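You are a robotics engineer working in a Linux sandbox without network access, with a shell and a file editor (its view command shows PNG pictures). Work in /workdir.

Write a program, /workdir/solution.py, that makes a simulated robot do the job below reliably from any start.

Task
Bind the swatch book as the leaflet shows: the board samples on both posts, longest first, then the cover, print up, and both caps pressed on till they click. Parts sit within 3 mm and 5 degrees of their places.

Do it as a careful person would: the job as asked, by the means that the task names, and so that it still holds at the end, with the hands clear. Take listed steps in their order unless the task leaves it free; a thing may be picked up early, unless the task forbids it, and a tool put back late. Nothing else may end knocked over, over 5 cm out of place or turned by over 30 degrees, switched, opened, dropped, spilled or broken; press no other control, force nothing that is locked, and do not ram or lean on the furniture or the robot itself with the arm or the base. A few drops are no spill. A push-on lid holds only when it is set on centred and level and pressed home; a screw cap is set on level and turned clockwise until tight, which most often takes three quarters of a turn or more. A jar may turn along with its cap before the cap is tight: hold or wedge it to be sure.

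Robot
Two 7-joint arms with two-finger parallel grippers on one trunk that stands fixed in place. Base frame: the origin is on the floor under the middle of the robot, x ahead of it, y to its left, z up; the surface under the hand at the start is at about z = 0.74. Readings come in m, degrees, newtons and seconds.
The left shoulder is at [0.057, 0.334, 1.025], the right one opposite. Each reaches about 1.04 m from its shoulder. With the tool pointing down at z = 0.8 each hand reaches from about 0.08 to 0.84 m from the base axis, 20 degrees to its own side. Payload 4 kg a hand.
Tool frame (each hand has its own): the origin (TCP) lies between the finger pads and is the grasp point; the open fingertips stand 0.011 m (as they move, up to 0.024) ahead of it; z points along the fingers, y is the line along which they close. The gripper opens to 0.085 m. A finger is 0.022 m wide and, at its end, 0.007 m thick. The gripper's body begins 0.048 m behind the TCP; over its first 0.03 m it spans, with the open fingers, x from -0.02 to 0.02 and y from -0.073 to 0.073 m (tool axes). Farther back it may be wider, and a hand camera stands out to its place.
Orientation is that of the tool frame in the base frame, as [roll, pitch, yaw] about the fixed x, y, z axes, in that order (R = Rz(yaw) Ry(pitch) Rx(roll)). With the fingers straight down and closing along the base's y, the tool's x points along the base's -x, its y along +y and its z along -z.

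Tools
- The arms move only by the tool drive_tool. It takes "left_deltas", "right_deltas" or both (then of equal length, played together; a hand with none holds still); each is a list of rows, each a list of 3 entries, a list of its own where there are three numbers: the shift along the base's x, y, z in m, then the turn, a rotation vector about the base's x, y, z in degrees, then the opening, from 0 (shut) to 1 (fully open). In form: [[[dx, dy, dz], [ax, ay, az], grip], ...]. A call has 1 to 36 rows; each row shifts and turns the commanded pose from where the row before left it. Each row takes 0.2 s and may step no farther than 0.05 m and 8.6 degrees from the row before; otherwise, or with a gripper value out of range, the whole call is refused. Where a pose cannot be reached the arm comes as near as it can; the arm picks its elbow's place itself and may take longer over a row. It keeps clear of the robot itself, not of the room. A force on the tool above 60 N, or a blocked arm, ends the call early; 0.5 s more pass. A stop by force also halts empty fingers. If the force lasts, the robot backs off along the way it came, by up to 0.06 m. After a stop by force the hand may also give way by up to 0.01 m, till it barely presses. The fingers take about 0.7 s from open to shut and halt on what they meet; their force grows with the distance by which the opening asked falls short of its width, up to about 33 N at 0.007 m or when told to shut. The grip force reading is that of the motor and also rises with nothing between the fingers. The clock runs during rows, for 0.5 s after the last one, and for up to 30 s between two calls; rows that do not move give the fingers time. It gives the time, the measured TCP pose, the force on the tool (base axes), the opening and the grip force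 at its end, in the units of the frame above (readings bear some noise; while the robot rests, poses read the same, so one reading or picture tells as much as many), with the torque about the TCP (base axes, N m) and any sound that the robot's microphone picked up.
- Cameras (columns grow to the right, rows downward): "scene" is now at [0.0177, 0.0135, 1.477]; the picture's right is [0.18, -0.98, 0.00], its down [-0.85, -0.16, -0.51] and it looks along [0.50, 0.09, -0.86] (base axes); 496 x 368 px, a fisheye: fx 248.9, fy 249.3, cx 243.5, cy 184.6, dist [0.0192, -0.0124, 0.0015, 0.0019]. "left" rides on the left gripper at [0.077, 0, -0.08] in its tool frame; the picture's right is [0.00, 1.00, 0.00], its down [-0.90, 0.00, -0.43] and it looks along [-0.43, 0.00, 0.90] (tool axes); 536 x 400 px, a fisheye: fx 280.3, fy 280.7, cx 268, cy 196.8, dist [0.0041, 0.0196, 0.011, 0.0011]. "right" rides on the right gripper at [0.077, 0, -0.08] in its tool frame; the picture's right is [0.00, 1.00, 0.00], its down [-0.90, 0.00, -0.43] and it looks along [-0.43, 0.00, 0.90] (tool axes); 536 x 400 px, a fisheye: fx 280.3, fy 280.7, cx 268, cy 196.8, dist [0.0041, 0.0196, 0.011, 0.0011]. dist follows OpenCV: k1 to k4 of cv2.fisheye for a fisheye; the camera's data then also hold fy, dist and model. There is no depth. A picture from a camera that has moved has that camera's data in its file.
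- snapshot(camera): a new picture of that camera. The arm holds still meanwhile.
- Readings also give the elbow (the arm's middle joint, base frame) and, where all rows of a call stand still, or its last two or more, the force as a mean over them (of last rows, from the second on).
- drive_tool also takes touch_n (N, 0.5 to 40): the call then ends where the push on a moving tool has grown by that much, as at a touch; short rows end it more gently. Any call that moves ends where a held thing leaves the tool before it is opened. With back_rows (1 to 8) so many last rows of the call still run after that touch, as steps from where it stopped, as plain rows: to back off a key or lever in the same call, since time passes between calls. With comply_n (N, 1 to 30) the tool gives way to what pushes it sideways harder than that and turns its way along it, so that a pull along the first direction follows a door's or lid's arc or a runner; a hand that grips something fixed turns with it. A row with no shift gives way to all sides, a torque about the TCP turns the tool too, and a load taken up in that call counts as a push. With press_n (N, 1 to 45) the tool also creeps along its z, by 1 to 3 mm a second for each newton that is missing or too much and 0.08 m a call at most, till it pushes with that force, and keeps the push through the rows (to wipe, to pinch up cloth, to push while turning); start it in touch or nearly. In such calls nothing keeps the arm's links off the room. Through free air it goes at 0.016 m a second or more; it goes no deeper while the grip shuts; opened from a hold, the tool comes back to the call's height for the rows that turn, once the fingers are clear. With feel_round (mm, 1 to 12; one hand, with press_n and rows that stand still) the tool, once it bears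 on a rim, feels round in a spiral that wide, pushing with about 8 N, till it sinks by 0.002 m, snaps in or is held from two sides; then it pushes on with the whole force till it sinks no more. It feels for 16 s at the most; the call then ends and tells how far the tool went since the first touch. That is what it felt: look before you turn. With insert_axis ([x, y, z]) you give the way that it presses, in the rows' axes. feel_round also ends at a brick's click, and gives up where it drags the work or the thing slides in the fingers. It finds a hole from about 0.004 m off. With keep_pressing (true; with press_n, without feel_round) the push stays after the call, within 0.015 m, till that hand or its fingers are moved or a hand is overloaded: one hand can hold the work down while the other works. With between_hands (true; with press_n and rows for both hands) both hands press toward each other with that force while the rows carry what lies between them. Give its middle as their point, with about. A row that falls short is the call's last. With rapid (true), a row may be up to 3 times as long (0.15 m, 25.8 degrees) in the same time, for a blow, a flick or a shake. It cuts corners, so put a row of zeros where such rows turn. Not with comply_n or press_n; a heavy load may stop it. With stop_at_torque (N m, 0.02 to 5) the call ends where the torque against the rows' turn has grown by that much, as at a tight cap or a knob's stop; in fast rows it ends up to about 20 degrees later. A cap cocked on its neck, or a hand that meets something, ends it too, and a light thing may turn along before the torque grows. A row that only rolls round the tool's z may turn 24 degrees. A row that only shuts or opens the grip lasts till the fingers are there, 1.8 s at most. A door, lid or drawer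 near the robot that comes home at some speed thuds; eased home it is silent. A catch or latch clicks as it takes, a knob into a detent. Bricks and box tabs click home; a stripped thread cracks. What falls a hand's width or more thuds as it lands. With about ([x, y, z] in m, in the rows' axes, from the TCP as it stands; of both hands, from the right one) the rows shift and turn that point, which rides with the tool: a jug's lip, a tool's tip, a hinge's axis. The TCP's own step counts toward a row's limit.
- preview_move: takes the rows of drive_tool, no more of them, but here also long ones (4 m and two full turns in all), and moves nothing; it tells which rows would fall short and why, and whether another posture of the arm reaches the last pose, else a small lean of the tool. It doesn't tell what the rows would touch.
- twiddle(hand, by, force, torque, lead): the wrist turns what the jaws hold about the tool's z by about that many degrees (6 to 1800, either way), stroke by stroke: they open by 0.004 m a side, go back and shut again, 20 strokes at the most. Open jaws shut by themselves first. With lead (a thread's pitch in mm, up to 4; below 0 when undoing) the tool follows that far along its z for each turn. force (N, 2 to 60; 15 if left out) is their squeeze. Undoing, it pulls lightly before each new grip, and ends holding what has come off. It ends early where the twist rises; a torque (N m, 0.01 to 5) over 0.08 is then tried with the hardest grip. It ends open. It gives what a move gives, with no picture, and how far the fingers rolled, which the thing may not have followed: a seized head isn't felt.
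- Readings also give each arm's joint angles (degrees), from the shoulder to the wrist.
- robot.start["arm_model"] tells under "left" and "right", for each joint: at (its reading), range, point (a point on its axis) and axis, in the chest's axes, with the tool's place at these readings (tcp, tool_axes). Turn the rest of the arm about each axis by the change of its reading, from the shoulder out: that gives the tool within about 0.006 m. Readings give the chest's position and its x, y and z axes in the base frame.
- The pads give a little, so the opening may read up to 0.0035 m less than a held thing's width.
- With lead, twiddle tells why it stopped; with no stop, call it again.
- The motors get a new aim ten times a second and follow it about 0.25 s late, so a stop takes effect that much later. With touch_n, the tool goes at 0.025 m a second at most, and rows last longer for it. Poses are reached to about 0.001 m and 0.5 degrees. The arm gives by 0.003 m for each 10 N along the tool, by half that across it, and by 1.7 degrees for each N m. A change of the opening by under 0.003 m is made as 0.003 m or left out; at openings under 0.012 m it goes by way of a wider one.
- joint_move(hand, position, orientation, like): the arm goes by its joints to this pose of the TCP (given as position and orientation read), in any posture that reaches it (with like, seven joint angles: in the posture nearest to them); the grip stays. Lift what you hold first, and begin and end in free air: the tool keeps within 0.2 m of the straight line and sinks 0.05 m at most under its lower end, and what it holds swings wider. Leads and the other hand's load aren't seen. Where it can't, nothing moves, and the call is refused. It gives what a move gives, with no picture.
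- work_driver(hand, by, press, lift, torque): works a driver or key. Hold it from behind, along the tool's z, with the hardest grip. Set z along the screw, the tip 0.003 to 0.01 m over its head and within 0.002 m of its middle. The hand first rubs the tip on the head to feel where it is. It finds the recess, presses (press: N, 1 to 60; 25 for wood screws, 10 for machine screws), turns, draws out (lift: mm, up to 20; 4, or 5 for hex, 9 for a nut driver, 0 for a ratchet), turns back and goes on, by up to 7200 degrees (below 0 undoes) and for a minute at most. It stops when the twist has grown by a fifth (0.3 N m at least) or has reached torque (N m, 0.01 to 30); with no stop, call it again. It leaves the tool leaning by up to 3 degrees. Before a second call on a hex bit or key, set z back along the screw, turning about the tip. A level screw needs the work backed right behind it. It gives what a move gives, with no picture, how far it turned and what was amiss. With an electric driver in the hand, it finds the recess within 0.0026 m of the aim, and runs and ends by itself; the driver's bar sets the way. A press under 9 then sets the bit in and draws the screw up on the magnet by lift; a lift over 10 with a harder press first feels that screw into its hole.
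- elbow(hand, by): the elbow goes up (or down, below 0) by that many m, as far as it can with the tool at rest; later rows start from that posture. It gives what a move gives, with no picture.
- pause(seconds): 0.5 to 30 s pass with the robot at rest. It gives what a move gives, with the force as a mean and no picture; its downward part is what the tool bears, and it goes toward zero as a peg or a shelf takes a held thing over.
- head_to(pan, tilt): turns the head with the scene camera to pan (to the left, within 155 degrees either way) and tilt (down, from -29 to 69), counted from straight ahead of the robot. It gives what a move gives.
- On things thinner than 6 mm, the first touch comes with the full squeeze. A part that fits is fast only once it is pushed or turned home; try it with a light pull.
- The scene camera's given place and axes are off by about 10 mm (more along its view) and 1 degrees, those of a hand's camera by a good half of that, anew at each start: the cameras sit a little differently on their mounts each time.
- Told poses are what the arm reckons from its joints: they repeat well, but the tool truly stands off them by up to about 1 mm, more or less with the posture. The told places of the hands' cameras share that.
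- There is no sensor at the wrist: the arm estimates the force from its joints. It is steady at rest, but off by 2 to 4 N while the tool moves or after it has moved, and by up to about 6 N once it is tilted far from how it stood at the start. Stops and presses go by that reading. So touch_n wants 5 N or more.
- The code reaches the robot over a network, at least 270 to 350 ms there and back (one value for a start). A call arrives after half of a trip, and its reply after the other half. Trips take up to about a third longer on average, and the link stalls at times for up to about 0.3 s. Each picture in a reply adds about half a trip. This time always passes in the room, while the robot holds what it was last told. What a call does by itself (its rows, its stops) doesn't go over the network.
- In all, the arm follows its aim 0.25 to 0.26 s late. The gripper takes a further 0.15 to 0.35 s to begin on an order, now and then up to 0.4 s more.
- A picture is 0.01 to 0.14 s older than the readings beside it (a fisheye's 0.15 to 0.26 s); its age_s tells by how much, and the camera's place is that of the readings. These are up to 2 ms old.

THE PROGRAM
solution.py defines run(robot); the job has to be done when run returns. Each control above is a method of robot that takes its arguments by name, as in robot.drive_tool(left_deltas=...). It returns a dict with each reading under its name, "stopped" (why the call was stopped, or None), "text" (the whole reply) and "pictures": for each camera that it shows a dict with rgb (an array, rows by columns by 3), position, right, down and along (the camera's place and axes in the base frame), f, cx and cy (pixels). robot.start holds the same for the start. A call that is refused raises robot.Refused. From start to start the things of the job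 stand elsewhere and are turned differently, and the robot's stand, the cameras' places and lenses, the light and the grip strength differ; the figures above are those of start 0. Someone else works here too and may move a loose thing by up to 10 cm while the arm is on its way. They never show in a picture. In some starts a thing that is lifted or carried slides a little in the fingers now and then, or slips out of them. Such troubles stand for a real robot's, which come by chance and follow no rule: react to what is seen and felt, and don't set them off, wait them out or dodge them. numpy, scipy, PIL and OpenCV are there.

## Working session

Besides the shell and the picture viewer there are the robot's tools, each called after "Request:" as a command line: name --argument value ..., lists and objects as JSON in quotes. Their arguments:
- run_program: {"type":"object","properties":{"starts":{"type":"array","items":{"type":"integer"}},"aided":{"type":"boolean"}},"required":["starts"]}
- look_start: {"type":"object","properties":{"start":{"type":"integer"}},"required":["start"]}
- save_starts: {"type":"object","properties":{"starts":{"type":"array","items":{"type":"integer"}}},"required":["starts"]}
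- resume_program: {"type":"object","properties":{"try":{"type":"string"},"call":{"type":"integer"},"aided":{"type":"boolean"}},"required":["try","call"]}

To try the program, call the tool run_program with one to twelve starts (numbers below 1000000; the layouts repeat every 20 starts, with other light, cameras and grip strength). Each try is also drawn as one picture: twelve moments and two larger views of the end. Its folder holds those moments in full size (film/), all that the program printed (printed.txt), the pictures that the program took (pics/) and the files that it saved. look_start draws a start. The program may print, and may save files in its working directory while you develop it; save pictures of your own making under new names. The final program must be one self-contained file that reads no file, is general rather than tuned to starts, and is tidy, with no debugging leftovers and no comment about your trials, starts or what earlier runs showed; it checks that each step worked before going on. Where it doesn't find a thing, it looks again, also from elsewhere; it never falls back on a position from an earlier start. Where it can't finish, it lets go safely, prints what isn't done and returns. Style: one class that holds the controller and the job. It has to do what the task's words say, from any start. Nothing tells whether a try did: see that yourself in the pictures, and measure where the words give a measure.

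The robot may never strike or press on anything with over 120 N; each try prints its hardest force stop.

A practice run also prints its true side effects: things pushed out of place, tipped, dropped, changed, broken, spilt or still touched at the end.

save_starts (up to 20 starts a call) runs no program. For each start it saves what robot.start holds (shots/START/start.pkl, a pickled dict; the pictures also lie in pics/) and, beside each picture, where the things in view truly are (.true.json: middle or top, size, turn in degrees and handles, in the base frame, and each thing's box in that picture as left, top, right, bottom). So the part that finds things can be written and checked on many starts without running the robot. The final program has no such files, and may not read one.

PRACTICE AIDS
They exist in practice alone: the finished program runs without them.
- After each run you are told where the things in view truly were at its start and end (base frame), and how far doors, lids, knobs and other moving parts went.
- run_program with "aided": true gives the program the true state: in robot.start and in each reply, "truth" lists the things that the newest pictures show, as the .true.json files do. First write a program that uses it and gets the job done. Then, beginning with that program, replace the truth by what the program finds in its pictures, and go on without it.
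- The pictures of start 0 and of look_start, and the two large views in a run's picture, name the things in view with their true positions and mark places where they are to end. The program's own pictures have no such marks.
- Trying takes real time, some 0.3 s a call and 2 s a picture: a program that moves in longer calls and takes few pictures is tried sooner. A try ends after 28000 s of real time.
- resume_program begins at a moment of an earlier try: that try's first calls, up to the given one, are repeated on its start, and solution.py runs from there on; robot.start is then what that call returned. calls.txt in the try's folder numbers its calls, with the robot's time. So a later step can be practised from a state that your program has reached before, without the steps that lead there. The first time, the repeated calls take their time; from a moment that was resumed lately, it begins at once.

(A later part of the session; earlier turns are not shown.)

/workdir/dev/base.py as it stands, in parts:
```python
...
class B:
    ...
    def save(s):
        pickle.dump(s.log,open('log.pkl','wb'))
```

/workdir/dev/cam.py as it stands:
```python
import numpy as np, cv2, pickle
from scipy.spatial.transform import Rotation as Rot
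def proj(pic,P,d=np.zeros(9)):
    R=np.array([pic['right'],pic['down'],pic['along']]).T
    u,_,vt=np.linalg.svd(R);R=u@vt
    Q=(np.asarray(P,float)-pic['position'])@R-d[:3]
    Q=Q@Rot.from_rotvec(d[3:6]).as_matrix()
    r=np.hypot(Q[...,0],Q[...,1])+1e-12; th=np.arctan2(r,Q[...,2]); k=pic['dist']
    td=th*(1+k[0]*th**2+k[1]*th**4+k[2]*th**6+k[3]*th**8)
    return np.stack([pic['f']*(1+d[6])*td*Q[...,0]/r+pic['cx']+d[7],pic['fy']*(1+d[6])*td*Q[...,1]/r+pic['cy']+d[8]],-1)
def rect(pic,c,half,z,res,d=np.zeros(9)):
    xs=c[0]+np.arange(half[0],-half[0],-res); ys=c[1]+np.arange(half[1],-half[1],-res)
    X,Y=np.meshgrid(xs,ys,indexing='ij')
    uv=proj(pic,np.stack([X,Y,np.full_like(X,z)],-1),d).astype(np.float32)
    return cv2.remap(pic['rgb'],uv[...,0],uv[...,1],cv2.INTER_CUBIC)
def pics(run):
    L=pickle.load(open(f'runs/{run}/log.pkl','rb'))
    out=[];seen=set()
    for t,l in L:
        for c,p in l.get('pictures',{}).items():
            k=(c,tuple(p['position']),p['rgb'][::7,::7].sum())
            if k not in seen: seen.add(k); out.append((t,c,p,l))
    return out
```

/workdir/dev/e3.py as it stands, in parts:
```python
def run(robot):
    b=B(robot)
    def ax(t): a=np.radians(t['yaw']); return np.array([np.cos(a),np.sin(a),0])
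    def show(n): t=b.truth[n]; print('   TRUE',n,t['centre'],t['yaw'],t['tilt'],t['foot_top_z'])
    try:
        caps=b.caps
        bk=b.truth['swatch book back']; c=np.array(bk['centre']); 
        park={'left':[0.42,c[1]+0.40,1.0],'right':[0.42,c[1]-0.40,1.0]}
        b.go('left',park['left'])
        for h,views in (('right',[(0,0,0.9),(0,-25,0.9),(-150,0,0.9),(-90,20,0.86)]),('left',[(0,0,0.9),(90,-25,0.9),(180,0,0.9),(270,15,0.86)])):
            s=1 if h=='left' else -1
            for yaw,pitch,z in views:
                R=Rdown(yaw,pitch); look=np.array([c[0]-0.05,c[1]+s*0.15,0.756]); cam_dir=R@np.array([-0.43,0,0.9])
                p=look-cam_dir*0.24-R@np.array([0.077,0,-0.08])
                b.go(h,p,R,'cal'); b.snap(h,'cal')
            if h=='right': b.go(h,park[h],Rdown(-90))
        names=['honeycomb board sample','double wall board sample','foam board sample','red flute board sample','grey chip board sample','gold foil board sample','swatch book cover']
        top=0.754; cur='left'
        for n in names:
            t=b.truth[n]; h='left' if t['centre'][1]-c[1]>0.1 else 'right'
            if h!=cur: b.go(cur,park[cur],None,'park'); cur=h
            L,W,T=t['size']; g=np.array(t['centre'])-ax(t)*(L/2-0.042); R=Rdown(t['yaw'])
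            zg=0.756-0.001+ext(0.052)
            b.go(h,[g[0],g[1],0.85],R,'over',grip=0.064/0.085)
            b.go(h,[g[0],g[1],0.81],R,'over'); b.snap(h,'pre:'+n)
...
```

```bash
cd /workdir; cut -c1-300 runs/005_start0/printed.txt | sed 's/board sample//; s/swatch book //'
```

```text
1  1.5 [0.4197, 0.3997, 1.0004] [-179.8, 0.2, 180.0] F [-0.7, 2.2, 0.5] gap 0.0851 0.1 J [-63, 28, -76, 102, 28, 73, 161] []
2 cal 3.1 [0.4704, -0.1497, 0.8917] [-179.8, 0.1, -180.0] F [-0.5, 0.7, 1.6] gap 0.0851 0.0 J [1, 33, -35, 99, 22, 55, 136] []
4 cal 5.2 [0.5303, -0.1493, 0.891] [-179.9, -25.0, 180.0] F [-0.4, 2.8, 1.4] gap 0.0851 0.0 J [3, 57, -34, 57, 16, 95, 149] []
6 cal 10.4 [0.519, -0.1371, 0.892] [179.9, 0.0, 30.0] F [0.6, 1.3, 1.2] gap 0.0851 0.0 J [27, 34, 7, 89, -4, 57, 11] []
8 cal 13.6 [0.4969, -0.0781, 0.8747] [179.9, 20.1, 90.2] F [-0.5, 1.9, 1.9] gap 0.0851 0.2 J [38, 44, -2, 76, 18, 73, 43] []
10  16.8 [0.4183, -0.4, 1.0012] [179.8, -0.1, 90.1] F [-0.4, 0.1, 1.4] gap 0.0851 0.0 J [-12, 11, -1, 103, 0, 66, 101] []
11 cal 19.1 [0.4711, 0.1495, 0.892] [179.9, 0.0, -179.9] F [0.2, 2.1, 1.0] gap 0.0851 0.0 J [-11, 41, -56, 98, 38, 62, 122] []
13 cal 22.9 [0.497, 0.1839, 0.8911] [179.8, -24.7, -89.7] F [-0.8, 1.7, 0.5] gap 0.0851 0.0 J [-28, 39, -47, 102, 4, 44, 77] []
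15 cal 26.6 [0.5242, 0.1495, 0.8921] [-180.0, 0.1, 0.1] F [-0.9, 3.9, 2.2] gap 0.0851 0.0 J [19, 34, -3, 89, 2, 57, -23] []
17 cal 30.4 [0.4971, 0.2097, 0.8807] [179.8, 15.2, 90.2] F [-0.5, 3.3, 0.7] gap 0.0851 0.1 J [13, 29, 11, 104, -28, 50, -75] []
19 over 32.7 [0.395, 0.3233, 0.8503] [179.8, 0.3, 92.0] F [-0.4, 3.7, 1.8] gap 0.0643 0.0 J [17, 22, 21, 124, -14, 36, -78] []
20 over 33.7 [0.3948, 0.3239, 0.8097] [-179.9, 0.0, 92.0] F [-0.8, 2.5, -1.0] gap 0.0643 0.1 J [14, 28, 18, 126, -18, 28, -75] []
22 down 36.5 [0.3952, 0.3231, 0.7756] [-180.0, 0.0, 92.0] F [-0.9, 3.1, 3.3] gap 0.0643 0.2 J [11, 33, 14, 128, -21, 22, -72] []
23 grip 38.2 [0.3949, 0.3231, 0.7756] [-180.0, 0.0, 92.0] F [-1.0, 3.2, 3.4] gap 0.0518 18.7 J [11, 33, 14, 128, -21, 22, -72] []
24 lift 39.8 [0.395, 0.3231, 0.8351] [-180.0, 0.0, 92.0] F [-0.4, 3.8, 2.3] gap 0.0518 18.3 J [17, 24, 21, 125, -15, 33, -77] []
25 view 42.2 [0.4977, 0.0278, 0.8347] [-179.9, -0.1, 90.0] F [-1.0, 4.2, -0.3] gap 0.0518 18.1 J [46, 43, 19, 86, -16, 54, -112] []
27 view 44.0 [0.5472, -0.0018, 0.8347] [-179.8, -0.1, 89.9] F [-1.0, 2.4, -0.9] gap 0.0518 18.3 J [44, 50, 19, 71, -17, 62, -113] []
   TRUE honeycomb  [0.547, -0.075, 0.82] -90.0 0 [0.815, 0.826]
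   TRUE back [0.547, 0.0, 0.777] -90.0 0 [0.748, 0.805]
29 hover 45.8 [0.5477, 0.073, 0.8302] [-179.9, 0.3, 89.9] F [-1.0, 1.5, 2.4] gap 0.0518 18.0 J [38, 45, 19, 82, -16, 56, -105] []
   TRUE honeycomb  [0.547, 0.0, 0.815] -90.0 0 [0.81, 0.82]
31 insert 49.9 [0.5471, 0.0734, 0.7765] [-179.9, 0.0, 90.0] F [-1.5, 2.5, 1.9] gap 0.0518 18.1 J [38, 50, 18, 84, -18, 49, -104] ["stopped in row 12 (left hand): the force on the tool changed by as much as was asked; the commanded pose now lies on the row's line, as far along as t"]
   TRUE honeycomb  [0.547, 0.0, 0.762] -90.0 0 [0.757, 0.767]
33 grip 51.6 [0.5473, 0.0734, 0.7765] [-179.9, 0.0, 90.0] F [-0.9, 2.2, 1.3] gap 0.064 0.1 J [38, 50, 18, 84, -18, 49, -104] []
34 up 52.9 [0.5478, 0.074, 0.8456] [180.0, 0.1, 89.9] F [-0.4, 2.3, -1.3] gap 0.064 0.0 J [38, 44, 20, 81, -16, 58, -105] []
   TRUE honeycomb  [0.547, 0.0, 0.761] -90.0 0 [0.756, 0.766]
   TRUE back [0.547, 0.0, 0.777] -90.0 0 [0.748, 0.805]
36 over 55.6 [0.6, 0.3113, 0.8496] [-179.8, 0.2, 88.2] F [-0.4, 0.9, 0.6] gap 0.064 0.1 J [12, 43, 19, 83, -15, 57, -78] []
37 over 56.8 [0.6, 0.3117, 0.81] [-179.9, 0.0, 88.2] F [1.5, 3.0, 1.8] gap 0.064 0.1 J [12, 46, 18, 85, -16, 52, -77] []
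39 down 59.6 [0.5997, 0.3111, 0.7747] [-179.8, 0.0, 88.2] F [0.2, 3.0, 1.7] gap 0.064 0.0 J [12, 49, 17, 86, -18, 48, -76] []
40 grip 61.3 [0.5999, 0.3112, 0.775] [-179.9, 0.0, 87.7] F [0.5, 2.6, 1.9] gap 0.0518 18.3 J [12, 49, 17, 86, -18, 48, -76] []
41 lift 62.7 [0.6001, 0.3115, 0.8354] [-179.8, 0.0, 87.7] F [-0.4, 2.9, 0.7] gap 0.0518 18.5 J [13, 44, 19, 84, -16, 55, -77] []
42 view 65.2 [0.4974, 0.0287, 0.8348] [179.7, 0.1, 90.0] F [0.9, 1.3, -0.4] gap 0.0518 18.5 J [47, 43, 21, 86, -17, 54, -111] []
44 view 67.0 [0.5479, -0.0013, 0.8346] [179.8, 0.1, 89.9] F [0.5, 1.4, 0.2] gap 0.0518 18.3 J [44, 50, 21, 72, -18, 61, -112] []
   TRUE double wall  [0.547, -0.063, 0.819] -90.0 0 [0.816, 0.823]
   TRUE back [0.547, 0.0, 0.777] -90.0 0 [0.748, 0.805]
46 hover 68.8 [0.5478, 0.0729, 0.8306] [179.8, 0.2, 89.8] F [-0.3, 1.0, 1.6] gap 0.0518 18.7 J [39, 45, 20, 82, -18, 56, -104] []
   TRUE double wall  [0.548, 0.012, 0.814] -90.0 0 [0.811, 0.818]
48 insert 72.3 [0.5476, 0.073, 0.7862] [179.8, 0.0, 89.9] F [0.9, 2.8, 1.3] gap 0.0518 18.5 J [39, 49, 19, 84, -19, 50, -103] ['stops so far: 1, the hardest at 60 N', 'stopped in row 10 (left hand): the force on the tool passed its limit at 60 N (the readings are from after the stop); the commanded 
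   TRUE double wall  [0.547, 0.012, 0.77] -90.0 1 [0.766, 0.774]
50 grip 74.3 [0.5476, 0.073, 0.7861] [179.9, 0.0, 89.9] F [0.5, 2.7, 0.8] gap 0.064 0.0 J [38, 49, 19, 84, -19, 50, -103] ['stops so far: 1, the hardest at 60 N']
51 up 75.5 [0.5472, 0.0745, 0.8464] [-179.9, 0.2, 89.9] F [0.5, 4.7, 2.3] gap 0.064 0.1 J [39, 44, 21, 81, -17, 58, -104] ['stops so far: 1, the hardest at 60 N']
   TRUE double wall  [0.547, 0.012, 0.769] -90.0 0 [0.766, 0.773]
   TRUE back [0.55, 0.001, 0.777] -88.0 0 [0.748, 0.805]
53 park 79.6 [0.4203, 0.3997, 1.0001] [-179.8, 0.2, 89.9] F [0.1, 1.4, 1.2] gap 0.064 0.0 J [14, 12, 30, 104, -6, 66, -71] ['stops so far: 1, the hardest at 60 N']
54 over 81.9 [0.3952, -0.1989, 0.8504] [179.9, 0.3, 90.6] F [0.4, 1.1, 1.2] gap 0.0643 0.2 J [15, 24, -8, 119, 6, 38, 63] ['stops so far: 1, the hardest at 60 N']
55 over 82.9 [0.3953, -0.1994, 0.8106] [180.0, 0.1, 90.6] F [0.8, 1.3, 1.4] gap 0.0643 0.0 J [16, 29, -7, 121, 7, 30, 62] ['stops so far: 1, the hardest at 60 N']
57 down 85.7 [0.3955, -0.1999, 0.7765] [180.0, 0.1, 90.6] F [-0.1, 1.5, 1.8] gap 0.064 0.1 J [17, 34, -6, 122, 8, 24, 61] ['stops so far: 1, the hardest at 60 N']
58 grip 88.0 [0.3955, -0.1998, 0.7769] [179.9, 0.1, 90.6] F [-0.1, 1.5, 1.9] gap 0.0525 18.3 J [17, 34, -6, 122, 8, 24, 61] ['stops so far: 1, the hardest at 60 N']
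59 lift 89.4 [0.3958, -0.1997, 0.8365] [180.0, 0.1, 90.6] F [0.1, 0.9, 0.7] gap 0.0525 18.9 J [15, 26, -9, 120, 7, 35, 63] ['stops so far: 1, the hardest at 60 N']
60 view 91.8 [0.4979, 0.031, 0.8357] [179.8, -0.3, 92.0] F [0.4, 1.9, 1.4] gap 0.0525 18.8 J [36, 46, -7, 77, 6, 57, 48] ['stops so far: 1, the hardest at 60 N']
62 view 93.7 [0.5491, 0.0004, 0.8353] [-179.8, -0.2, 91.6] F [1.1, 1.0, 0.3] gap 0.0525 18.0 J [30, 49, -7, 70, 6, 60, 54] ['stops so far: 1, the hardest at 60 N']
   TRUE foam  [0.551, -0.049, 0.818] -88.0 0 [0.815, 0.821]
   TRUE back [0.55, 0.001, 0.777] -88.0 0 [0.748, 0.805]
64 hover 95.6 [0.5468, 0.0759, 0.8306] [-179.9, -0.2, 91.6] F [0.9, 1.7, 2.1] gap 0.0525 18.5 J [37, 56, -7, 58, 6, 67, 49] ['stops so far: 1, the hardest at 60 N']
   TRUE foam  [0.549, 0.026, 0.812] -88.0 0 [0.809, 0.815]
66 insert 98.8 [0.5476, 0.0763, 0.7938] [179.9, -0.1, 91.6] F [-1.2, 1.6, 6.2] gap 0.0525 18.5 J [37, 58, -7, 60, 6, 62, 48] ['stops so far: 1, the hardest at 60 N']
   TRUE foam  [0.549, 0.026, 0.775] -88.0 0 [0.773, 0.778]
68 grip 101.1 [0.5476, 0.0763, 0.7939] [-179.9, -0.1, 91.6] F [-0.1, 2.2, 1.7] gap 0.0643 0.1 J [37, 58, -7, 60, 6, 63, 48] ['stops so far: 1, the hardest at 60 N']
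69 up 102.4 [0.5469, 0.0744, 0.841] [-180.0, -0.1, 92.1] F [-0.1, 1.7, 1.9] gap 0.0643 0.0 J [36, 55, -7, 58, 6, 68, 49] ['stops so far: 1, the hardest at 60 N']
   TRUE foam  [0.549, 0.026, 0.775] -88.0 0 [0.773, 0.778]
   TRUE back [0.55, 0.001, 0.777] -88.0 0 [0.748, 0.805]
71 over 106.2 [0.5968, -0.2119, 0.8504] [-179.6, 0.2, 89.0] F [0.8, 1.4, -0.6] gap 0.0643 0.1 J [7, 44, -9, 80, 7, 58, 71] ['stops so far: 1, the hardest at 60 N']
72 over 107.9 [0.5969, -0.2112, 0.8104] [-179.8, 0.1, 89.1] F [-0.2, 1.5, -0.5] gap 0.0643 0.0 J [8, 47, -7, 82, 7, 52, 72] ['stops so far: 1, the hardest at 60 N']
74 down 110.7 [0.597, -0.2122, 0.7762] [-179.8, 0.1, 89.1] F [-0.6, 1.4, -0.4] gap 0.0643 0.0 J [8, 50, -7, 83, 7, 48, 71] ['stops so far: 1, the hardest at 60 N']
75 grip 112.3 [0.597, -0.2122, 0.7765] [-179.8, 0.1, 89.0] F [-0.7, 1.1, -0.6] gap 0.0518 18.1 J [8, 50, -7, 83, 7, 48, 71] ['stops so far: 1, the hardest at 60 N']
76 lift 113.9 [0.5969, -0.212, 0.836] [-179.8, 0.1, 89.1] F [0.4, 0.4, 0.6] gap 0.0518 17.9 J [8, 45, -8, 81, 7, 55, 72] ['stops so far: 1, the hardest at 60 N']
77 view 116.2 [0.4988, 0.03, 0.8355] [-179.8, 0.1, 92.2] F [1.2, 0.3, 0.5] gap 0.0518 18.6 J [35, 47, -9, 76, 7, 58, 48] ['stops so far: 1, the hardest at 60 N']
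79 view 118.1 [0.5499, -0.0001, 0.8351] [-179.6, -0.1, 92.2] F [0.5, 2.2, 1.1] gap 0.0518 18.7 J [30, 50, -7, 70, 6, 61, 54] ['stops so far: 1, the hardest at 60 N']
   TRUE red flute  [0.551, -0.038, 0.817] -87.0 0 [0.815, 0.819]
   TRUE back [0.55, 0.001, 0.777] -88.0 0 [0.748, 0.805]
81 hover 119.9 [0.5468, 0.0752, 0.8302] [-179.7, 0.2, 92.1] F [0.6, 1.5, 0.1] gap 0.0518 19.1 J [37, 56, -7, 58, 6, 67, 49] ['stops so far: 1, the hardest at 60 N']
   TRUE red flute  [0.548, 0.037, 0.812] -87.0 0 [0.81, 0.815]
83 insert 122.9 [0.5473, 0.0756, 0.7984] [-179.8, 0.0, 92.2] F [-0.7, 0.8, 4.2] gap 0.0518 18.6 J [37, 58, -7, 59, 6, 63, 49] ['stops so far: 1, the hardest at 60 N']
   TRUE red flute  [0.549, 0.038, 0.78] -87.0 0 [0.778, 0.782]
85 grip 125.3 [0.5473, 0.0756, 0.7984] [-179.8, 0.0, 92.2] F [0.0, 1.4, 0.0] gap 0.0643 0.0 J [37, 58, -7, 59, 6, 63, 49] ['stops so far: 1, the hardest at 60 N']
86 up 126.6 [0.5474, 0.0743, 0.8417] [-180.0, -0.1, 91.7] F [0.3, 2.0, -0.1] gap 0.0643 0.1 J [36, 55, -7, 58, 6, 68, 49] ['stops so far: 1, the hardest at 60 N']
   TRUE red flute  [0.549, 0.038, 0.78] -87.0 0 [0.778, 0.782]
   TRUE back [0.55, 0.001, 0.777] -88.0 0 [0.748, 0.805]
88 park 131.3 [0.4195, -0.3997, 1.0006] [-180.0, -0.1, 91.7] F [0.4, 3.4, 1.2] gap 0.0643 0.0 J [-16, 11, -5, 103, 1, 66, 102] ['stops so far: 1, the hardest at 60 N']
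89 over 133.6 [0.4964, 0.2749, 0.8503] [-179.8, 0.1, 93.2] F [-0.5, 4.4, 0.0] gap 0.064 0.1 J [23, 33, 23, 104, -17, 47, -84] ['stops so far: 1, the hardest at 60 N']
90 over 135.3 [0.4956, 0.2762, 0.8099] [-179.7, 0.0, 93.0] F [0.6, 3.0, 0.1] gap 0.064 0.2 J [21, 37, 21, 107, -20, 40, -82] ['stops so far: 1, the hardest at 60 N']
92 down 138.2 [0.4957, 0.276, 0.7761] [-179.7, 0.0, 93.0] F [-1.3, 1.8, 1.6] gap 0.064 0.0 J [20, 40, 19, 108, -22, 36, -80] ['stops so far: 1, the hardest at 60 N']
93 grip 139.9 [0.4958, 0.276, 0.7763] [-179.8, 0.0, 93.0] F [-1.3, 1.7, 1.7] gap 0.0518 18.0 J [20, 40, 19, 108, -22, 36, -80] ['stops so far: 1, the hardest at 60 N']
94 lift 141.3 [0.4956, 0.2764, 0.8364] [-179.8, 0.0, 93.0] F [-1.1, 2.8, 0.1] gap 0.0518 18.7 J [22, 34, 23, 105, -18, 44, -83] ['stops so far: 1, the hardest at 60 N']
95 view 143.7 [0.4993, 0.0304, 0.8356] [-179.8, 0.1, 92.1] F [1.6, 2.3, 1.3] gap 0.0518 18.7 J [48, 43, 23, 86, -20, 55, -111] ['stops so far: 1, the hardest at 60 N']
97 view 146.2 [0.55, 0.0006, 0.8358] [-179.8, 0.2, 92.1] F [-1.3, 4.9, 1.0] gap 0.0518 18.2 J [45, 50, 23, 71, -20, 62, -112] ['stops so far: 1, the hardest at 60 N']
   TRUE grey chip  [0.551, -0.025, 0.818] -88.0 0 [0.815, 0.82]
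   TRUE back [0.55, 0.001, 0.777] -88.0 0 [0.748, 0.805]
99 hover 148.9 [0.5479, 0.075, 0.8305] [-179.8, 0.2, 92.1] F [-0.9, 3.2, 0.0] gap 0.0518 18.0 J [40, 46, 23, 82, -20, 56, -105] ['stops so far: 1, the hardest at 60 N']
   TRUE grey chip  [0.548, 0.049, 0.812] -88.0 0 [0.81, 0.814]
101 insert 152.0 [0.5481, 0.075, 0.8023] [-179.8, 0.2, 92.1] F [-0.8, 2.6, 2.5] gap 0.0518 18.7 J [40, 48, 22, 83, -21, 53, -104] ['stops so far: 1, the hardest at 60 N', "stopped in row 7 (left hand): the force on the tool changed by as much as was asked; the commanded pose now lies on the row's li
   TRUE grey chip  [0.549, 0.049, 0.784] -88.0 0 [0.782, 0.786]
103 grip 154.0 [0.5481, 0.075, 0.8023] [-179.8, 0.2, 92.1] F [-0.6, 2.5, 1.7] gap 0.064 0.0 J [40, 48, 22, 83, -21, 53, -104] ['stops so far: 1, the hardest at 60 N']
104 up 155.3 [0.5473, 0.0758, 0.845] [-179.9, 0.0, 92.1] F [0.6, 2.8, 1.6] gap 0.064 0.1 J [40, 45, 23, 81, -19, 58, -105] ['stops so far: 1, the hardest at 60 N']
   TRUE grey chip  [0.549, 0.049, 0.784] -88.0 0 [0.782, 0.786]
   TRUE back [0.55, 0.001, 0.777] -88.0 0 [0.748, 0.805]
106 park 158.6 [0.4203, 0.4004, 0.9999] [179.9, 0.0, 92.1] F [-0.1, 3.0, 0.4] gap 0.064 0.1 J [16, 12, 33, 104, -7, 66, -73] ['stops so far: 1, the hardest at 60 N']
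107 over 161.4 [0.4983, -0.2369, 0.8503] [179.9, -0.1, 87.1] F [0.3, 1.0, 0.9] gap 0.0643 0.2 J [7, 33, -7, 102, 5, 45, 70] ['stops so far: 1, the hardest at 60 N']
108 over 162.5 [0.4981, -0.2365, 0.8114] [179.9, -0.1, 87.1] F [0.8, 0.6, 2.1] gap 0.0643 0.0 J [7, 37, -7, 104, 6, 39, 70] ['stops so far: 1, the hardest at 60 N']
110 down 165.3 [0.4975, -0.2364, 0.7766] [179.9, -0.1, 87.1] F [0.6, 0.6, 1.3] gap 0.0643 0.1 J [8, 40, -6, 106, 7, 34, 69] ['stops so far: 1, the hardest at 60 N']
111 grip 167.0 [0.4973, -0.2363, 0.7768] [179.9, -0.1, 87.1] F [0.5, 0.6, 1.5] gap 0.0518 18.1 J [8, 40, -6, 106, 7, 34, 69] ['stops so far: 1, the hardest at 60 N']
112 lift 168.5 [0.4974, -0.2367, 0.8362] [-180.0, -0.1, 87.1] F [-0.1, 1.9, 1.3] gap 0.0518 18.1 J [6, 34, -8, 103, 6, 43, 70] ['stops so far: 1, the hardest at 60 N']
113 view 170.9 [0.4989, 0.0301, 0.8362] [179.8, -0.1, 91.9] F [0.5, -0.1, 1.5] gap 0.0518 18.6 J [35, 46, -7, 77, 6, 57, 48] ['stops so far: 1, the hardest at 60 N']
115 view 172.6 [0.5501, -0.0005, 0.8356] [-179.7, -0.1, 92.0] F [-1.0, 1.4, 0.4] gap 0.0518 19.2 J [30, 50, -8, 70, 6, 61, 54] ['stops so far: 1, the hardest at 60 N']
   TRUE gold foil  [0.55, -0.014, 0.817] -88.0 0 [0.815, 0.819]
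   TRUE back [0.55, 0.001, 0.777] -88.0 0 [0.748, 0.805]
117 hover 174.4 [0.5483, 0.074, 0.8302] [-179.8, 0.2, 92.0] F [0.3, 0.2, 0.1] gap 0.0518 18.1 J [36, 56, -7, 58, 6, 67, 49] ['stops so far: 1, the hardest at 60 N']
   TRUE gold foil  [0.548, 0.061, 0.812] -88.0 0 [0.81, 0.814]
119 insert 177.3 [0.5477, 0.0749, 0.8069] [-179.9, -0.1, 92.0] F [0.2, 0.3, 2.2] gap 0.0518 18.8 J [36, 57, -7, 59, 7, 64, 49] ['stops so far: 1, the hardest at 60 N', "stopped in row 6 (right hand): the force on the tool changed by as much as was asked; the commanded pose now lies on the row's line
   TRUE gold foil  [0.548, 0.061, 0.788] -88.0 0 [0.786, 0.79]
121 grip 179.3 [0.5478, 0.0749, 0.8069] [-179.9, -0.1, 92.0] F [0.2, 0.3, 1.5] gap 0.064 0.1 J [36, 57, -7, 59, 7, 64, 49] ['stops so far: 1, the hardest at 60 N']
122 up 180.3 [0.5473, 0.0742, 0.8447] [-179.9, -0.1, 92.0] F [0.8, 0.7, 1.6] gap 0.064 0.1 J [36, 55, -8, 57, 7, 68, 49] ['stops so far: 1, the hardest at 60 N']
   TRUE gold foil  [0.548, 0.061, 0.788] -88.0 0 [0.786, 0.79]
   TRUE back [0.55, 0.001, 0.777] -88.0 0 [0.748, 0.805]
124 over 182.8 [0.3862, 0.0295, 0.8503] [179.8, 0.1, 90.1] F [0.8, 1.7, 1.1] gap 0.064 0.0 J [42, 36, -8, 95, 7, 49, 36] ['stops so far: 1, the hardest at 60 N']
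125 over 183.9 [0.3869, 0.0298, 0.8108] [179.9, 0.2, 90.1] F [1.5, 0.9, 1.2] gap 0.0643 0.1 J [43, 40, -8, 96, 8, 44, 36] ['stops so far: 1, the hardest at 60 N']
127 down 186.7 [0.3864, 0.0303, 0.7757] [179.9, 0.1, 90.1] F [2.1, 0.7, 1.5] gap 0.064 0.0 J [43, 44, -7, 98, 8, 39, 35] ['stops so far: 1, the hardest at 60 N']
128 grip 188.3 [0.3865, 0.0302, 0.7758] [179.9, 0.1, 90.1] F [2.0, 0.7, 1.4] gap 0.0518 18.8 J [43, 44, -7, 98, 8, 39, 35] ['stops so far: 1, the hardest at 60 N']
129 lift 189.8 [0.3869, 0.0299, 0.8352] [179.9, 0.2, 90.1] F [0.1, 1.7, 0.5] gap 0.0518 18.2 J [42, 38, -9, 95, 8, 48, 36] ['stops so far: 1, the hardest at 60 N']
130 view 191.3 [0.4989, 0.0301, 0.8344] [180.0, 0.2, 92.1] F [0.1, 3.6, 0.7] gap 0.0518 18.2 J [35, 47, -8, 76, 7, 58, 48] ['stops so far: 1, the hardest at 60 N']
132 view 193.1 [0.5494, -0.0002, 0.835] [180.0, 0.2, 92.1] F [0.4, 2.3, 0.6] gap 0.0518 18.2 J [30, 50, -8, 70, 8, 61, 53] ['stops so far: 1, the hardest at 60 N']
   TRUE cover [0.549, 0.0, 0.818] -88.0 0 [0.815, 0.821]
   TRUE back [0.55, 0.001, 0.777] -88.0 0 [0.748, 0.805]
134 hover 194.9 [0.5474, 0.0746, 0.8296] [179.9, 0.5, 92.0] F [0.7, 1.9, 0.9] gap 0.0518 18.1 J [36, 56, -8, 58, 8, 67, 48] ['stops so far: 1, the hardest at 60 N']
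   TRUE cover [0.547, 0.075, 0.813] -88.0 0 [0.81, 0.815]
136 insert 197.3 [0.5477, 0.0752, 0.8097] [179.9, 0.2, 92.0] F [-0.5, 0.3, 5.4] gap 0.0518 18.4 J [36, 57, -8, 59, 8, 64, 48] ['stops so far: 1, the hardest at 60 N']
   TRUE cover [0.547, 0.076, 0.792] -88.0 0 [0.79, 0.795]
138 grip 200.0 [0.5478, 0.0753, 0.8098] [179.9, 0.2, 92.1] F [0.5, 1.4, 0.5] gap 0.064 0.1 J [36, 57, -8, 59, 8, 64, 48] ['stops so far: 1, the hardest at 60 N']
139 up 201.1 [0.5467, 0.0741, 0.8413] [-179.9, -0.2, 92.1] F [1.4, 1.7, 0.2] gap 0.064 0.1 J [36, 55, -9, 58, 7, 68, 48] ['stops so far: 1, the hardest at 60 N']
   TRUE cover [0.547, 0.076, 0.792] -88.0 0 [0.79, 0.795]
   TRUE back [0.55, 0.001, 0.777] -88.0 0 [0.748, 0.805]
141 over 203.4 [0.4837, -0.0436, 0.8512] [179.9, 0.0, 89.7] F [1.6, 2.0, 1.1] gap 0.0352 0.1 J [28, 39, -9, 89, 8, 52, 50] ['stops so far: 1, the hardest at 60 N']
142 over 204.7 [0.4842, -0.0425, 0.8008] [-179.8, 0.2, 89.7] F [0.4, 1.8, 1.5] gap 0.0352 0.0 J [29, 44, -9, 91, 8, 46, 49] ['stops so far: 1, the hardest at 60 N']
144 down 207.1 [0.4836, -0.0424, 0.7768] [-179.8, 0.2, 89.7] F [0.1, 1.4, 1.9] gap 0.0352 0.1 J [29, 46, -8, 92, 9, 43, 48] ['stops so far: 1, the hardest at 60 N']
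145 grip 208.8 [0.4836, -0.0424, 0.7773] [-179.9, 0.2, 89.7] F [0.1, 1.4, 2.3] gap 0.0179 32.5 J [29, 46, -8, 92, 9, 43, 48] ['stops so far: 1, the hardest at 60 N']
146 lift 210.4 [0.4843, -0.0426, 0.8462] [180.0, 0.1, 89.7] F [0.9, -0.1, 1.3] gap 0.0179 32.3 J [28, 40, -10, 89, 8, 52, 49] ['stops so far: 1, the hardest at 60 N']
148 view 212.2 [0.5485, -0.0025, 0.8454] [-179.9, 0.2, 89.8] F [-0.9, 1.0, 0.9] gap 0.0179 32.9 J [29, 49, -10, 70, 8, 62, 50] ['stops so far: 1, the hardest at 60 N']
150 hover 214.1 [0.5482, 0.0476, 0.8383] [180.0, 0.1, 89.7] F [1.1, 1.1, 0.5] gap 0.0179 33.1 J [33, 53, -9, 63, 8, 65, 47] ['stops so far: 1, the hardest at 60 N']
[{'name': 'post cap', 'centre': [0.548, 0.047, 0.817], 'size': [0.018, 0.018, 0.015], 'yaw': -152.0, 'tilt': 0, 'foot_top_z': [0.809, 0.824]}, {'name': 'post cap', 'centre': [0.355, -0.103, 0.755], 'size': [0.018, 0.018, 0.015], 'yaw': -170.0, 'tilt': 0, 'foot_top_z': [0.748, 0.763]}]
152 insert 216.8 [0.5485, 0.0475, 0.8269] [180.0, 0.1, 89.7] F [1.1, 1.1, 2.1] gap 0.0179 32.8 J [34, 54, -9, 63, 8, 64, 47] ['stops so far: 1, the hardest at 60 N', "stopped in row 6 (right hand): the force on the tool changed by as much as was asked; the commanded pose now lies on the row's line, 
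[{'name': 'post cap', 'centre': [0.548, 0.047, 0.805], 'size': [0.018, 0.018, 0.015], 'yaw': -152.0, 'tilt': 0, 'foot_top_z': [0.797, 0.812]}, {'name': 'post cap', 'centre': [0.355, -0.103, 0.755], 'size': [0.018, 0.018, 0.015], 'yaw': -170.0, 'tilt': 0, 'foot_top_z': [0.748, 0.763]}]
154 press 219.1 [0.5487, 0.0477, 0.8268] [179.9, 0.1, 89.7] F [0.7, 0.6, 4.6] gap 0.0179 33.3 J [34, 54, -9, 63, 8, 64, 47] ['stops so far: 1, the hardest at 60 N']
155 press 220.7 [0.5488, 0.0479, 0.8267] [179.9, 0.1, 89.7] F [-0.4, -0.2, 7.7] gap 0.0179 32.6 J [34, 54, -9, 63, 8, 64, 47] ['stops so far: 1, the hardest at 60 N']
156 press 222.3 [0.5488, 0.0478, 0.8267] [179.7, 0.0, 89.7] F [0.3, 0.5, 9.9] gap 0.0179 32.6 J [33, 54, -9, 64, 8, 63, 47] ['stops so far: 1, the hardest at 60 N']
157 press 224.0 [0.5489, 0.0478, 0.8266] [179.7, -0.1, 89.8] F [-0.6, -0.2, 12.9] gap 0.0179 33.0 J [33, 54, -9, 64, 8, 63, 47] ['stops so far: 1, the hardest at 60 N']
158 press 225.7 [0.5488, 0.0478, 0.8256] [179.8, 0.0, 89.7] F [-1.9, -0.9, 14.7] gap 0.0179 33.0 J [33, 54, -9, 63, 8, 63, 47] ['heard: snap', 'stops so far: 1, the hardest at 60 N']
159 press 227.4 [0.549, 0.0479, 0.8256] [179.8, -0.1, 89.7] F [-2.3, -1.2, 17.3] gap 0.0179 32.8 J [33, 54, -9, 64, 8, 63, 47] ['stops so far: 1, the hardest at 60 N']
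[{'name': 'post cap', 'centre': [0.549, 0.048, 0.804], 'size': [0.018, 0.018, 0.015], 'yaw': -152.0, 'tilt': 0, 'foot_top_z': [0.796, 0.811]}, {'name': 'post cap', 'centre': [0.355, -0.103, 0.755], 'size': [0.018, 0.018, 0.015], 'yaw': -170.0, 'tilt': 0, 'foot_top_z': [0.748, 0.763]}]
161 relax 229.5 [0.5482, 0.0469, 0.8254] [-180.0, 0.1, 89.7] F [0.7, 0.7, -0.6] gap 0.0179 32.7 J [33, 54, -9, 63, 8, 64, 47] ['stops so far: 1, the hardest at 60 N']
162 grip 230.9 [0.5483, 0.0471, 0.8268] [-180.0, 0.1, 89.7] F [0.7, 1.5, 1.3] gap 0.0349 0.1 J [33, 54, -9, 63, 8, 64, 47] ['stops so far: 1, the hardest at 60 N']
163 up 232.1 [0.5487, 0.0474, 0.8607] [180.0, 0.1, 90.2] F [1.2, 1.6, 0.7] gap 0.0349 0.1 J [33, 52, -10, 61, 8, 68, 48] ['stops so far: 1, the hardest at 60 N']
[{'name': 'post cap', 'centre': [0.548, 0.047, 0.804], 'size': [0.018, 0.018, 0.015], 'yaw': -152.0, 'tilt': 0, 'foot_top_z': [0.796, 0.811]}, {'name': 'post cap', 'centre': [0.355, -0.103, 0.755], 'size': [0.018, 0.018, 0.015], 'yaw': -170.0, 'tilt': 0, 'foot_top_z': [0.748, 0.763]}]
165 over 235.0 [0.3551, -0.1029, 0.8513] [179.9, 0.0, 90.2] F [-0.4, 1.8, 1.8] gap 0.0349 0.1 J [28, 26, -12, 116, 9, 39, 44] ['stops so far: 1, the hardest at 60 N']
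166 over 236.2 [0.355, -0.1026, 0.8012] [-179.9, 0.1, 90.3] F [-0.6, 2.0, 2.0] gap 0.0349 0.1 J [30, 32, -10, 119, 11, 30, 42] ['stops so far: 1, the hardest at 60 N']
168 down 238.6 [0.3552, -0.1029, 0.7777] [180.0, 0.1, 90.2] F [1.0, 2.1, 1.9] gap 0.0349 0.1 J [31, 35, -9, 120, 12, 26, 41] ['stops so far: 1, the hardest at 60 N']
169 grip 240.0 [0.3554, -0.1028, 0.7779] [180.0, 0.1, 90.2] F [1.0, 2.1, 2.0] gap 0.0176 33.2 J [31, 35, -9, 120, 12, 26, 41] ['stops so far: 1, the hardest at 60 N']
170 lift 241.7 [0.3551, -0.1029, 0.8468] [-179.9, 0.1, 90.2] F [1.0, 1.2, 0.2] gap 0.0176 32.2 J [28, 26, -13, 116, 9, 38, 44] ['stops so far: 1, the hardest at 60 N']
172 view 244.6 [0.5466, 0.054, 0.8467] [180.0, 0.1, 90.2] F [1.0, 1.5, 0.9] gap 0.0176 33.0 J [34, 53, -10, 61, 9, 67, 47] ['stops so far: 1, the hardest at 60 N']
174 hover 246.3 [0.5469, 0.1037, 0.839] [180.0, 0.2, 90.2] F [-0.4, 0.4, 1.1] gap 0.0176 33.5 J [38, 58, -10, 51, 9, 72, 44] ['stops so far: 1, the hardest at 60 N']
[{'name': 'post cap', 'centre': [0.548, 0.047, 0.804], 'size': [0.018, 0.018, 0.015], 'yaw': -152.0, 'tilt': 0, 'foot_top_z': [0.796, 0.811]}, {'name': 'post cap', 'centre': [0.547, 0.103, 0.817], 'size': [0.018, 0.018, 0.015], 'yaw': -170.0, 'tilt': 0, 'foot_top_z': [0.81, 0.825]}]
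176 insert 249.3 [0.5468, 0.1036, 0.8271] [180.0, 0.1, 90.2] F [-0.3, -0.1, 1.8] gap 0.0176 32.8 J [38, 59, -10, 52, 9, 70, 44] ['stops so far: 1, the hardest at 60 N', "stopped in row 7 (right hand): the force on the tool changed by as much as was asked; the commanded pose now lies on the row's lin
[{'name': 'post cap', 'centre': [0.548, 0.047, 0.804], 'size': [0.018, 0.018, 0.015], 'yaw': -152.0, 'tilt': 0, 'foot_top_z': [0.796, 0.811]}, {'name': 'post cap', 'centre': [0.547, 0.103, 0.805], 'size': [0.018, 0.018, 0.015], 'yaw': -170.0, 'tilt': 0, 'foot_top_z': [0.797, 0.812]}]
178 press 251.5 [0.5469, 0.1036, 0.8271] [180.0, 0.1, 90.2] F [-0.9, -0.6, 4.1] gap 0.0176 33.1 J [38, 59, -10, 52, 9, 70, 44] ['stops so far: 1, the hardest at 60 N']
179 press 253.1 [0.547, 0.1037, 0.827] [180.0, 0.1, 90.2] F [-1.6, -1.4, 6.8] gap 0.0176 32.5 J [38, 59, -10, 52, 9, 70, 44] ['stops so far: 1, the hardest at 60 N']
180 press 254.8 [0.547, 0.1038, 0.827] [179.8, 0.0, 90.2] F [-1.2, -1.5, 9.0] gap 0.0176 33.2 J [38, 59, -10, 52, 9, 70, 44] ['stops so far: 1, the hardest at 60 N']
181 press 256.4 [0.5471, 0.104, 0.827] [179.8, 0.0, 90.2] F [-1.8, -2.2, 11.7] gap 0.0176 32.7 J [38, 59, -10, 52, 9, 70, 44] ['stops so far: 1, the hardest at 60 N']
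182 press 258.1 [0.5474, 0.1041, 0.8268] [179.8, 0.0, 90.2] F [-2.7, -2.9, 14.3] gap 0.0176 32.8 J [38, 59, -10, 52, 9, 70, 44] ['stops so far: 1, the hardest at 60 N']
183 press 259.7 [0.5477, 0.1044, 0.8268] [179.7, 0.0, 90.2] F [-3.3, -3.5, 17.1] gap 0.0176 33.2 J [38, 59, -10, 52, 9, 70, 44] ['stops so far: 1, the hardest at 60 N']
[{'name': 'post cap', 'centre': [0.549, 0.048, 0.804], 'size': [0.018, 0.018, 0.015], 'yaw': -153.0, 'tilt': 0, 'foot_top_z': [0.796, 0.811]}, {'name': 'post cap', 'centre': [0.548, 0.104, 0.804], 'size': [0.018, 0.018, 0.015], 'yaw': -170.0, 'tilt': 0, 'foot_top_z': [0.797, 0.812]}]
185 relax 261.8 [0.5466, 0.1039, 0.8271] [-180.0, 0.1, 90.2] F [0.6, 1.1, 1.6] gap 0.0176 33.1 J [38, 59, -10, 52, 9, 70, 44] ['stops so far: 1, the hardest at 60 N']
186 grip 263.2 [0.5464, 0.1039, 0.8271] [-180.0, 0.1, 90.2] F [-0.1, 0.8, 0.9] gap 0.0349 0.1 J [38, 59, -10, 52, 9, 70, 44] ['stops so far: 1, the hardest at 60 N']
187 up 264.3 [0.546, 0.1028, 0.8597] [-180.0, 0.1, 90.2] F [0.0, 1.6, -0.5] gap 0.0349 0.1 J [38, 57, -10, 50, 9, 74, 44] ['stops so far: 1, the hardest at 60 N']
[{'name': 'post cap', 'centre': [0.548, 0.048, 0.804], 'size': [0.018, 0.018, 0.015], 'yaw': -152.0, 'tilt': 0, 'foot_top_z': [0.796, 0.811]}, {'name': 'post cap', 'centre': [0.546, 0.104, 0.805], 'size': [0.018, 0.018, 0.015], 'yaw': -170.0, 'tilt': 0, 'foot_top_z': [0.797, 0.812]}]
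```

```bash
cd /workdir; cat > dev/sel.py <<'E'
import sys; sys.path.insert(0,'dev')
from cam import *
from PIL import Image, ImageDraw
def sheet(items,out,cols=3,scale=1.0,box=None,gamma=0.8):
    ims=[]
    for name,rgb in items:
        if box: rgb=rgb[box[1]:box[3],box[0]:box[2]]
        im=Image.fromarray((255*(rgb/255.)**gamma).astype(np.uint8))
        im=im.resize((int(im.width*scale),int(im.height*scale)),Image.LANCZOS)
        ImageDraw.Draw(im).text((3,3),name,fill=(255,0,255)); ims.append(im)
    w=max(i.width for i in ims);h=max(i.height for i in ims)
    M=Image.new('RGB',(w*cols,h*((len(ims)+cols-1)//cols)))
    for k,i in enumerate(ims): M.paste(i,((k%cols)*w,(k//cols)*h))
    M.save(out)
if __name__=='__main__':
    P=pics(sys.argv[1]); pre=sys.argv[2].split(',')
    box=eval(sys.argv[5]) if len(sys.argv)>5 else None
    sheet([(f'{i} {t} {c}',p['rgb']) for i,(t,c,p,l) in enumerate(P) if any(t.startswith(x) for x in pre)],'dev/v/a.png',int(sys.argv[3]),float(sys.argv[4]),box)
E
python3 dev/sel.py 005_start0 side,top,hover 6 1.0 "(110,0,430,400)"
```

```text
(no output)
```

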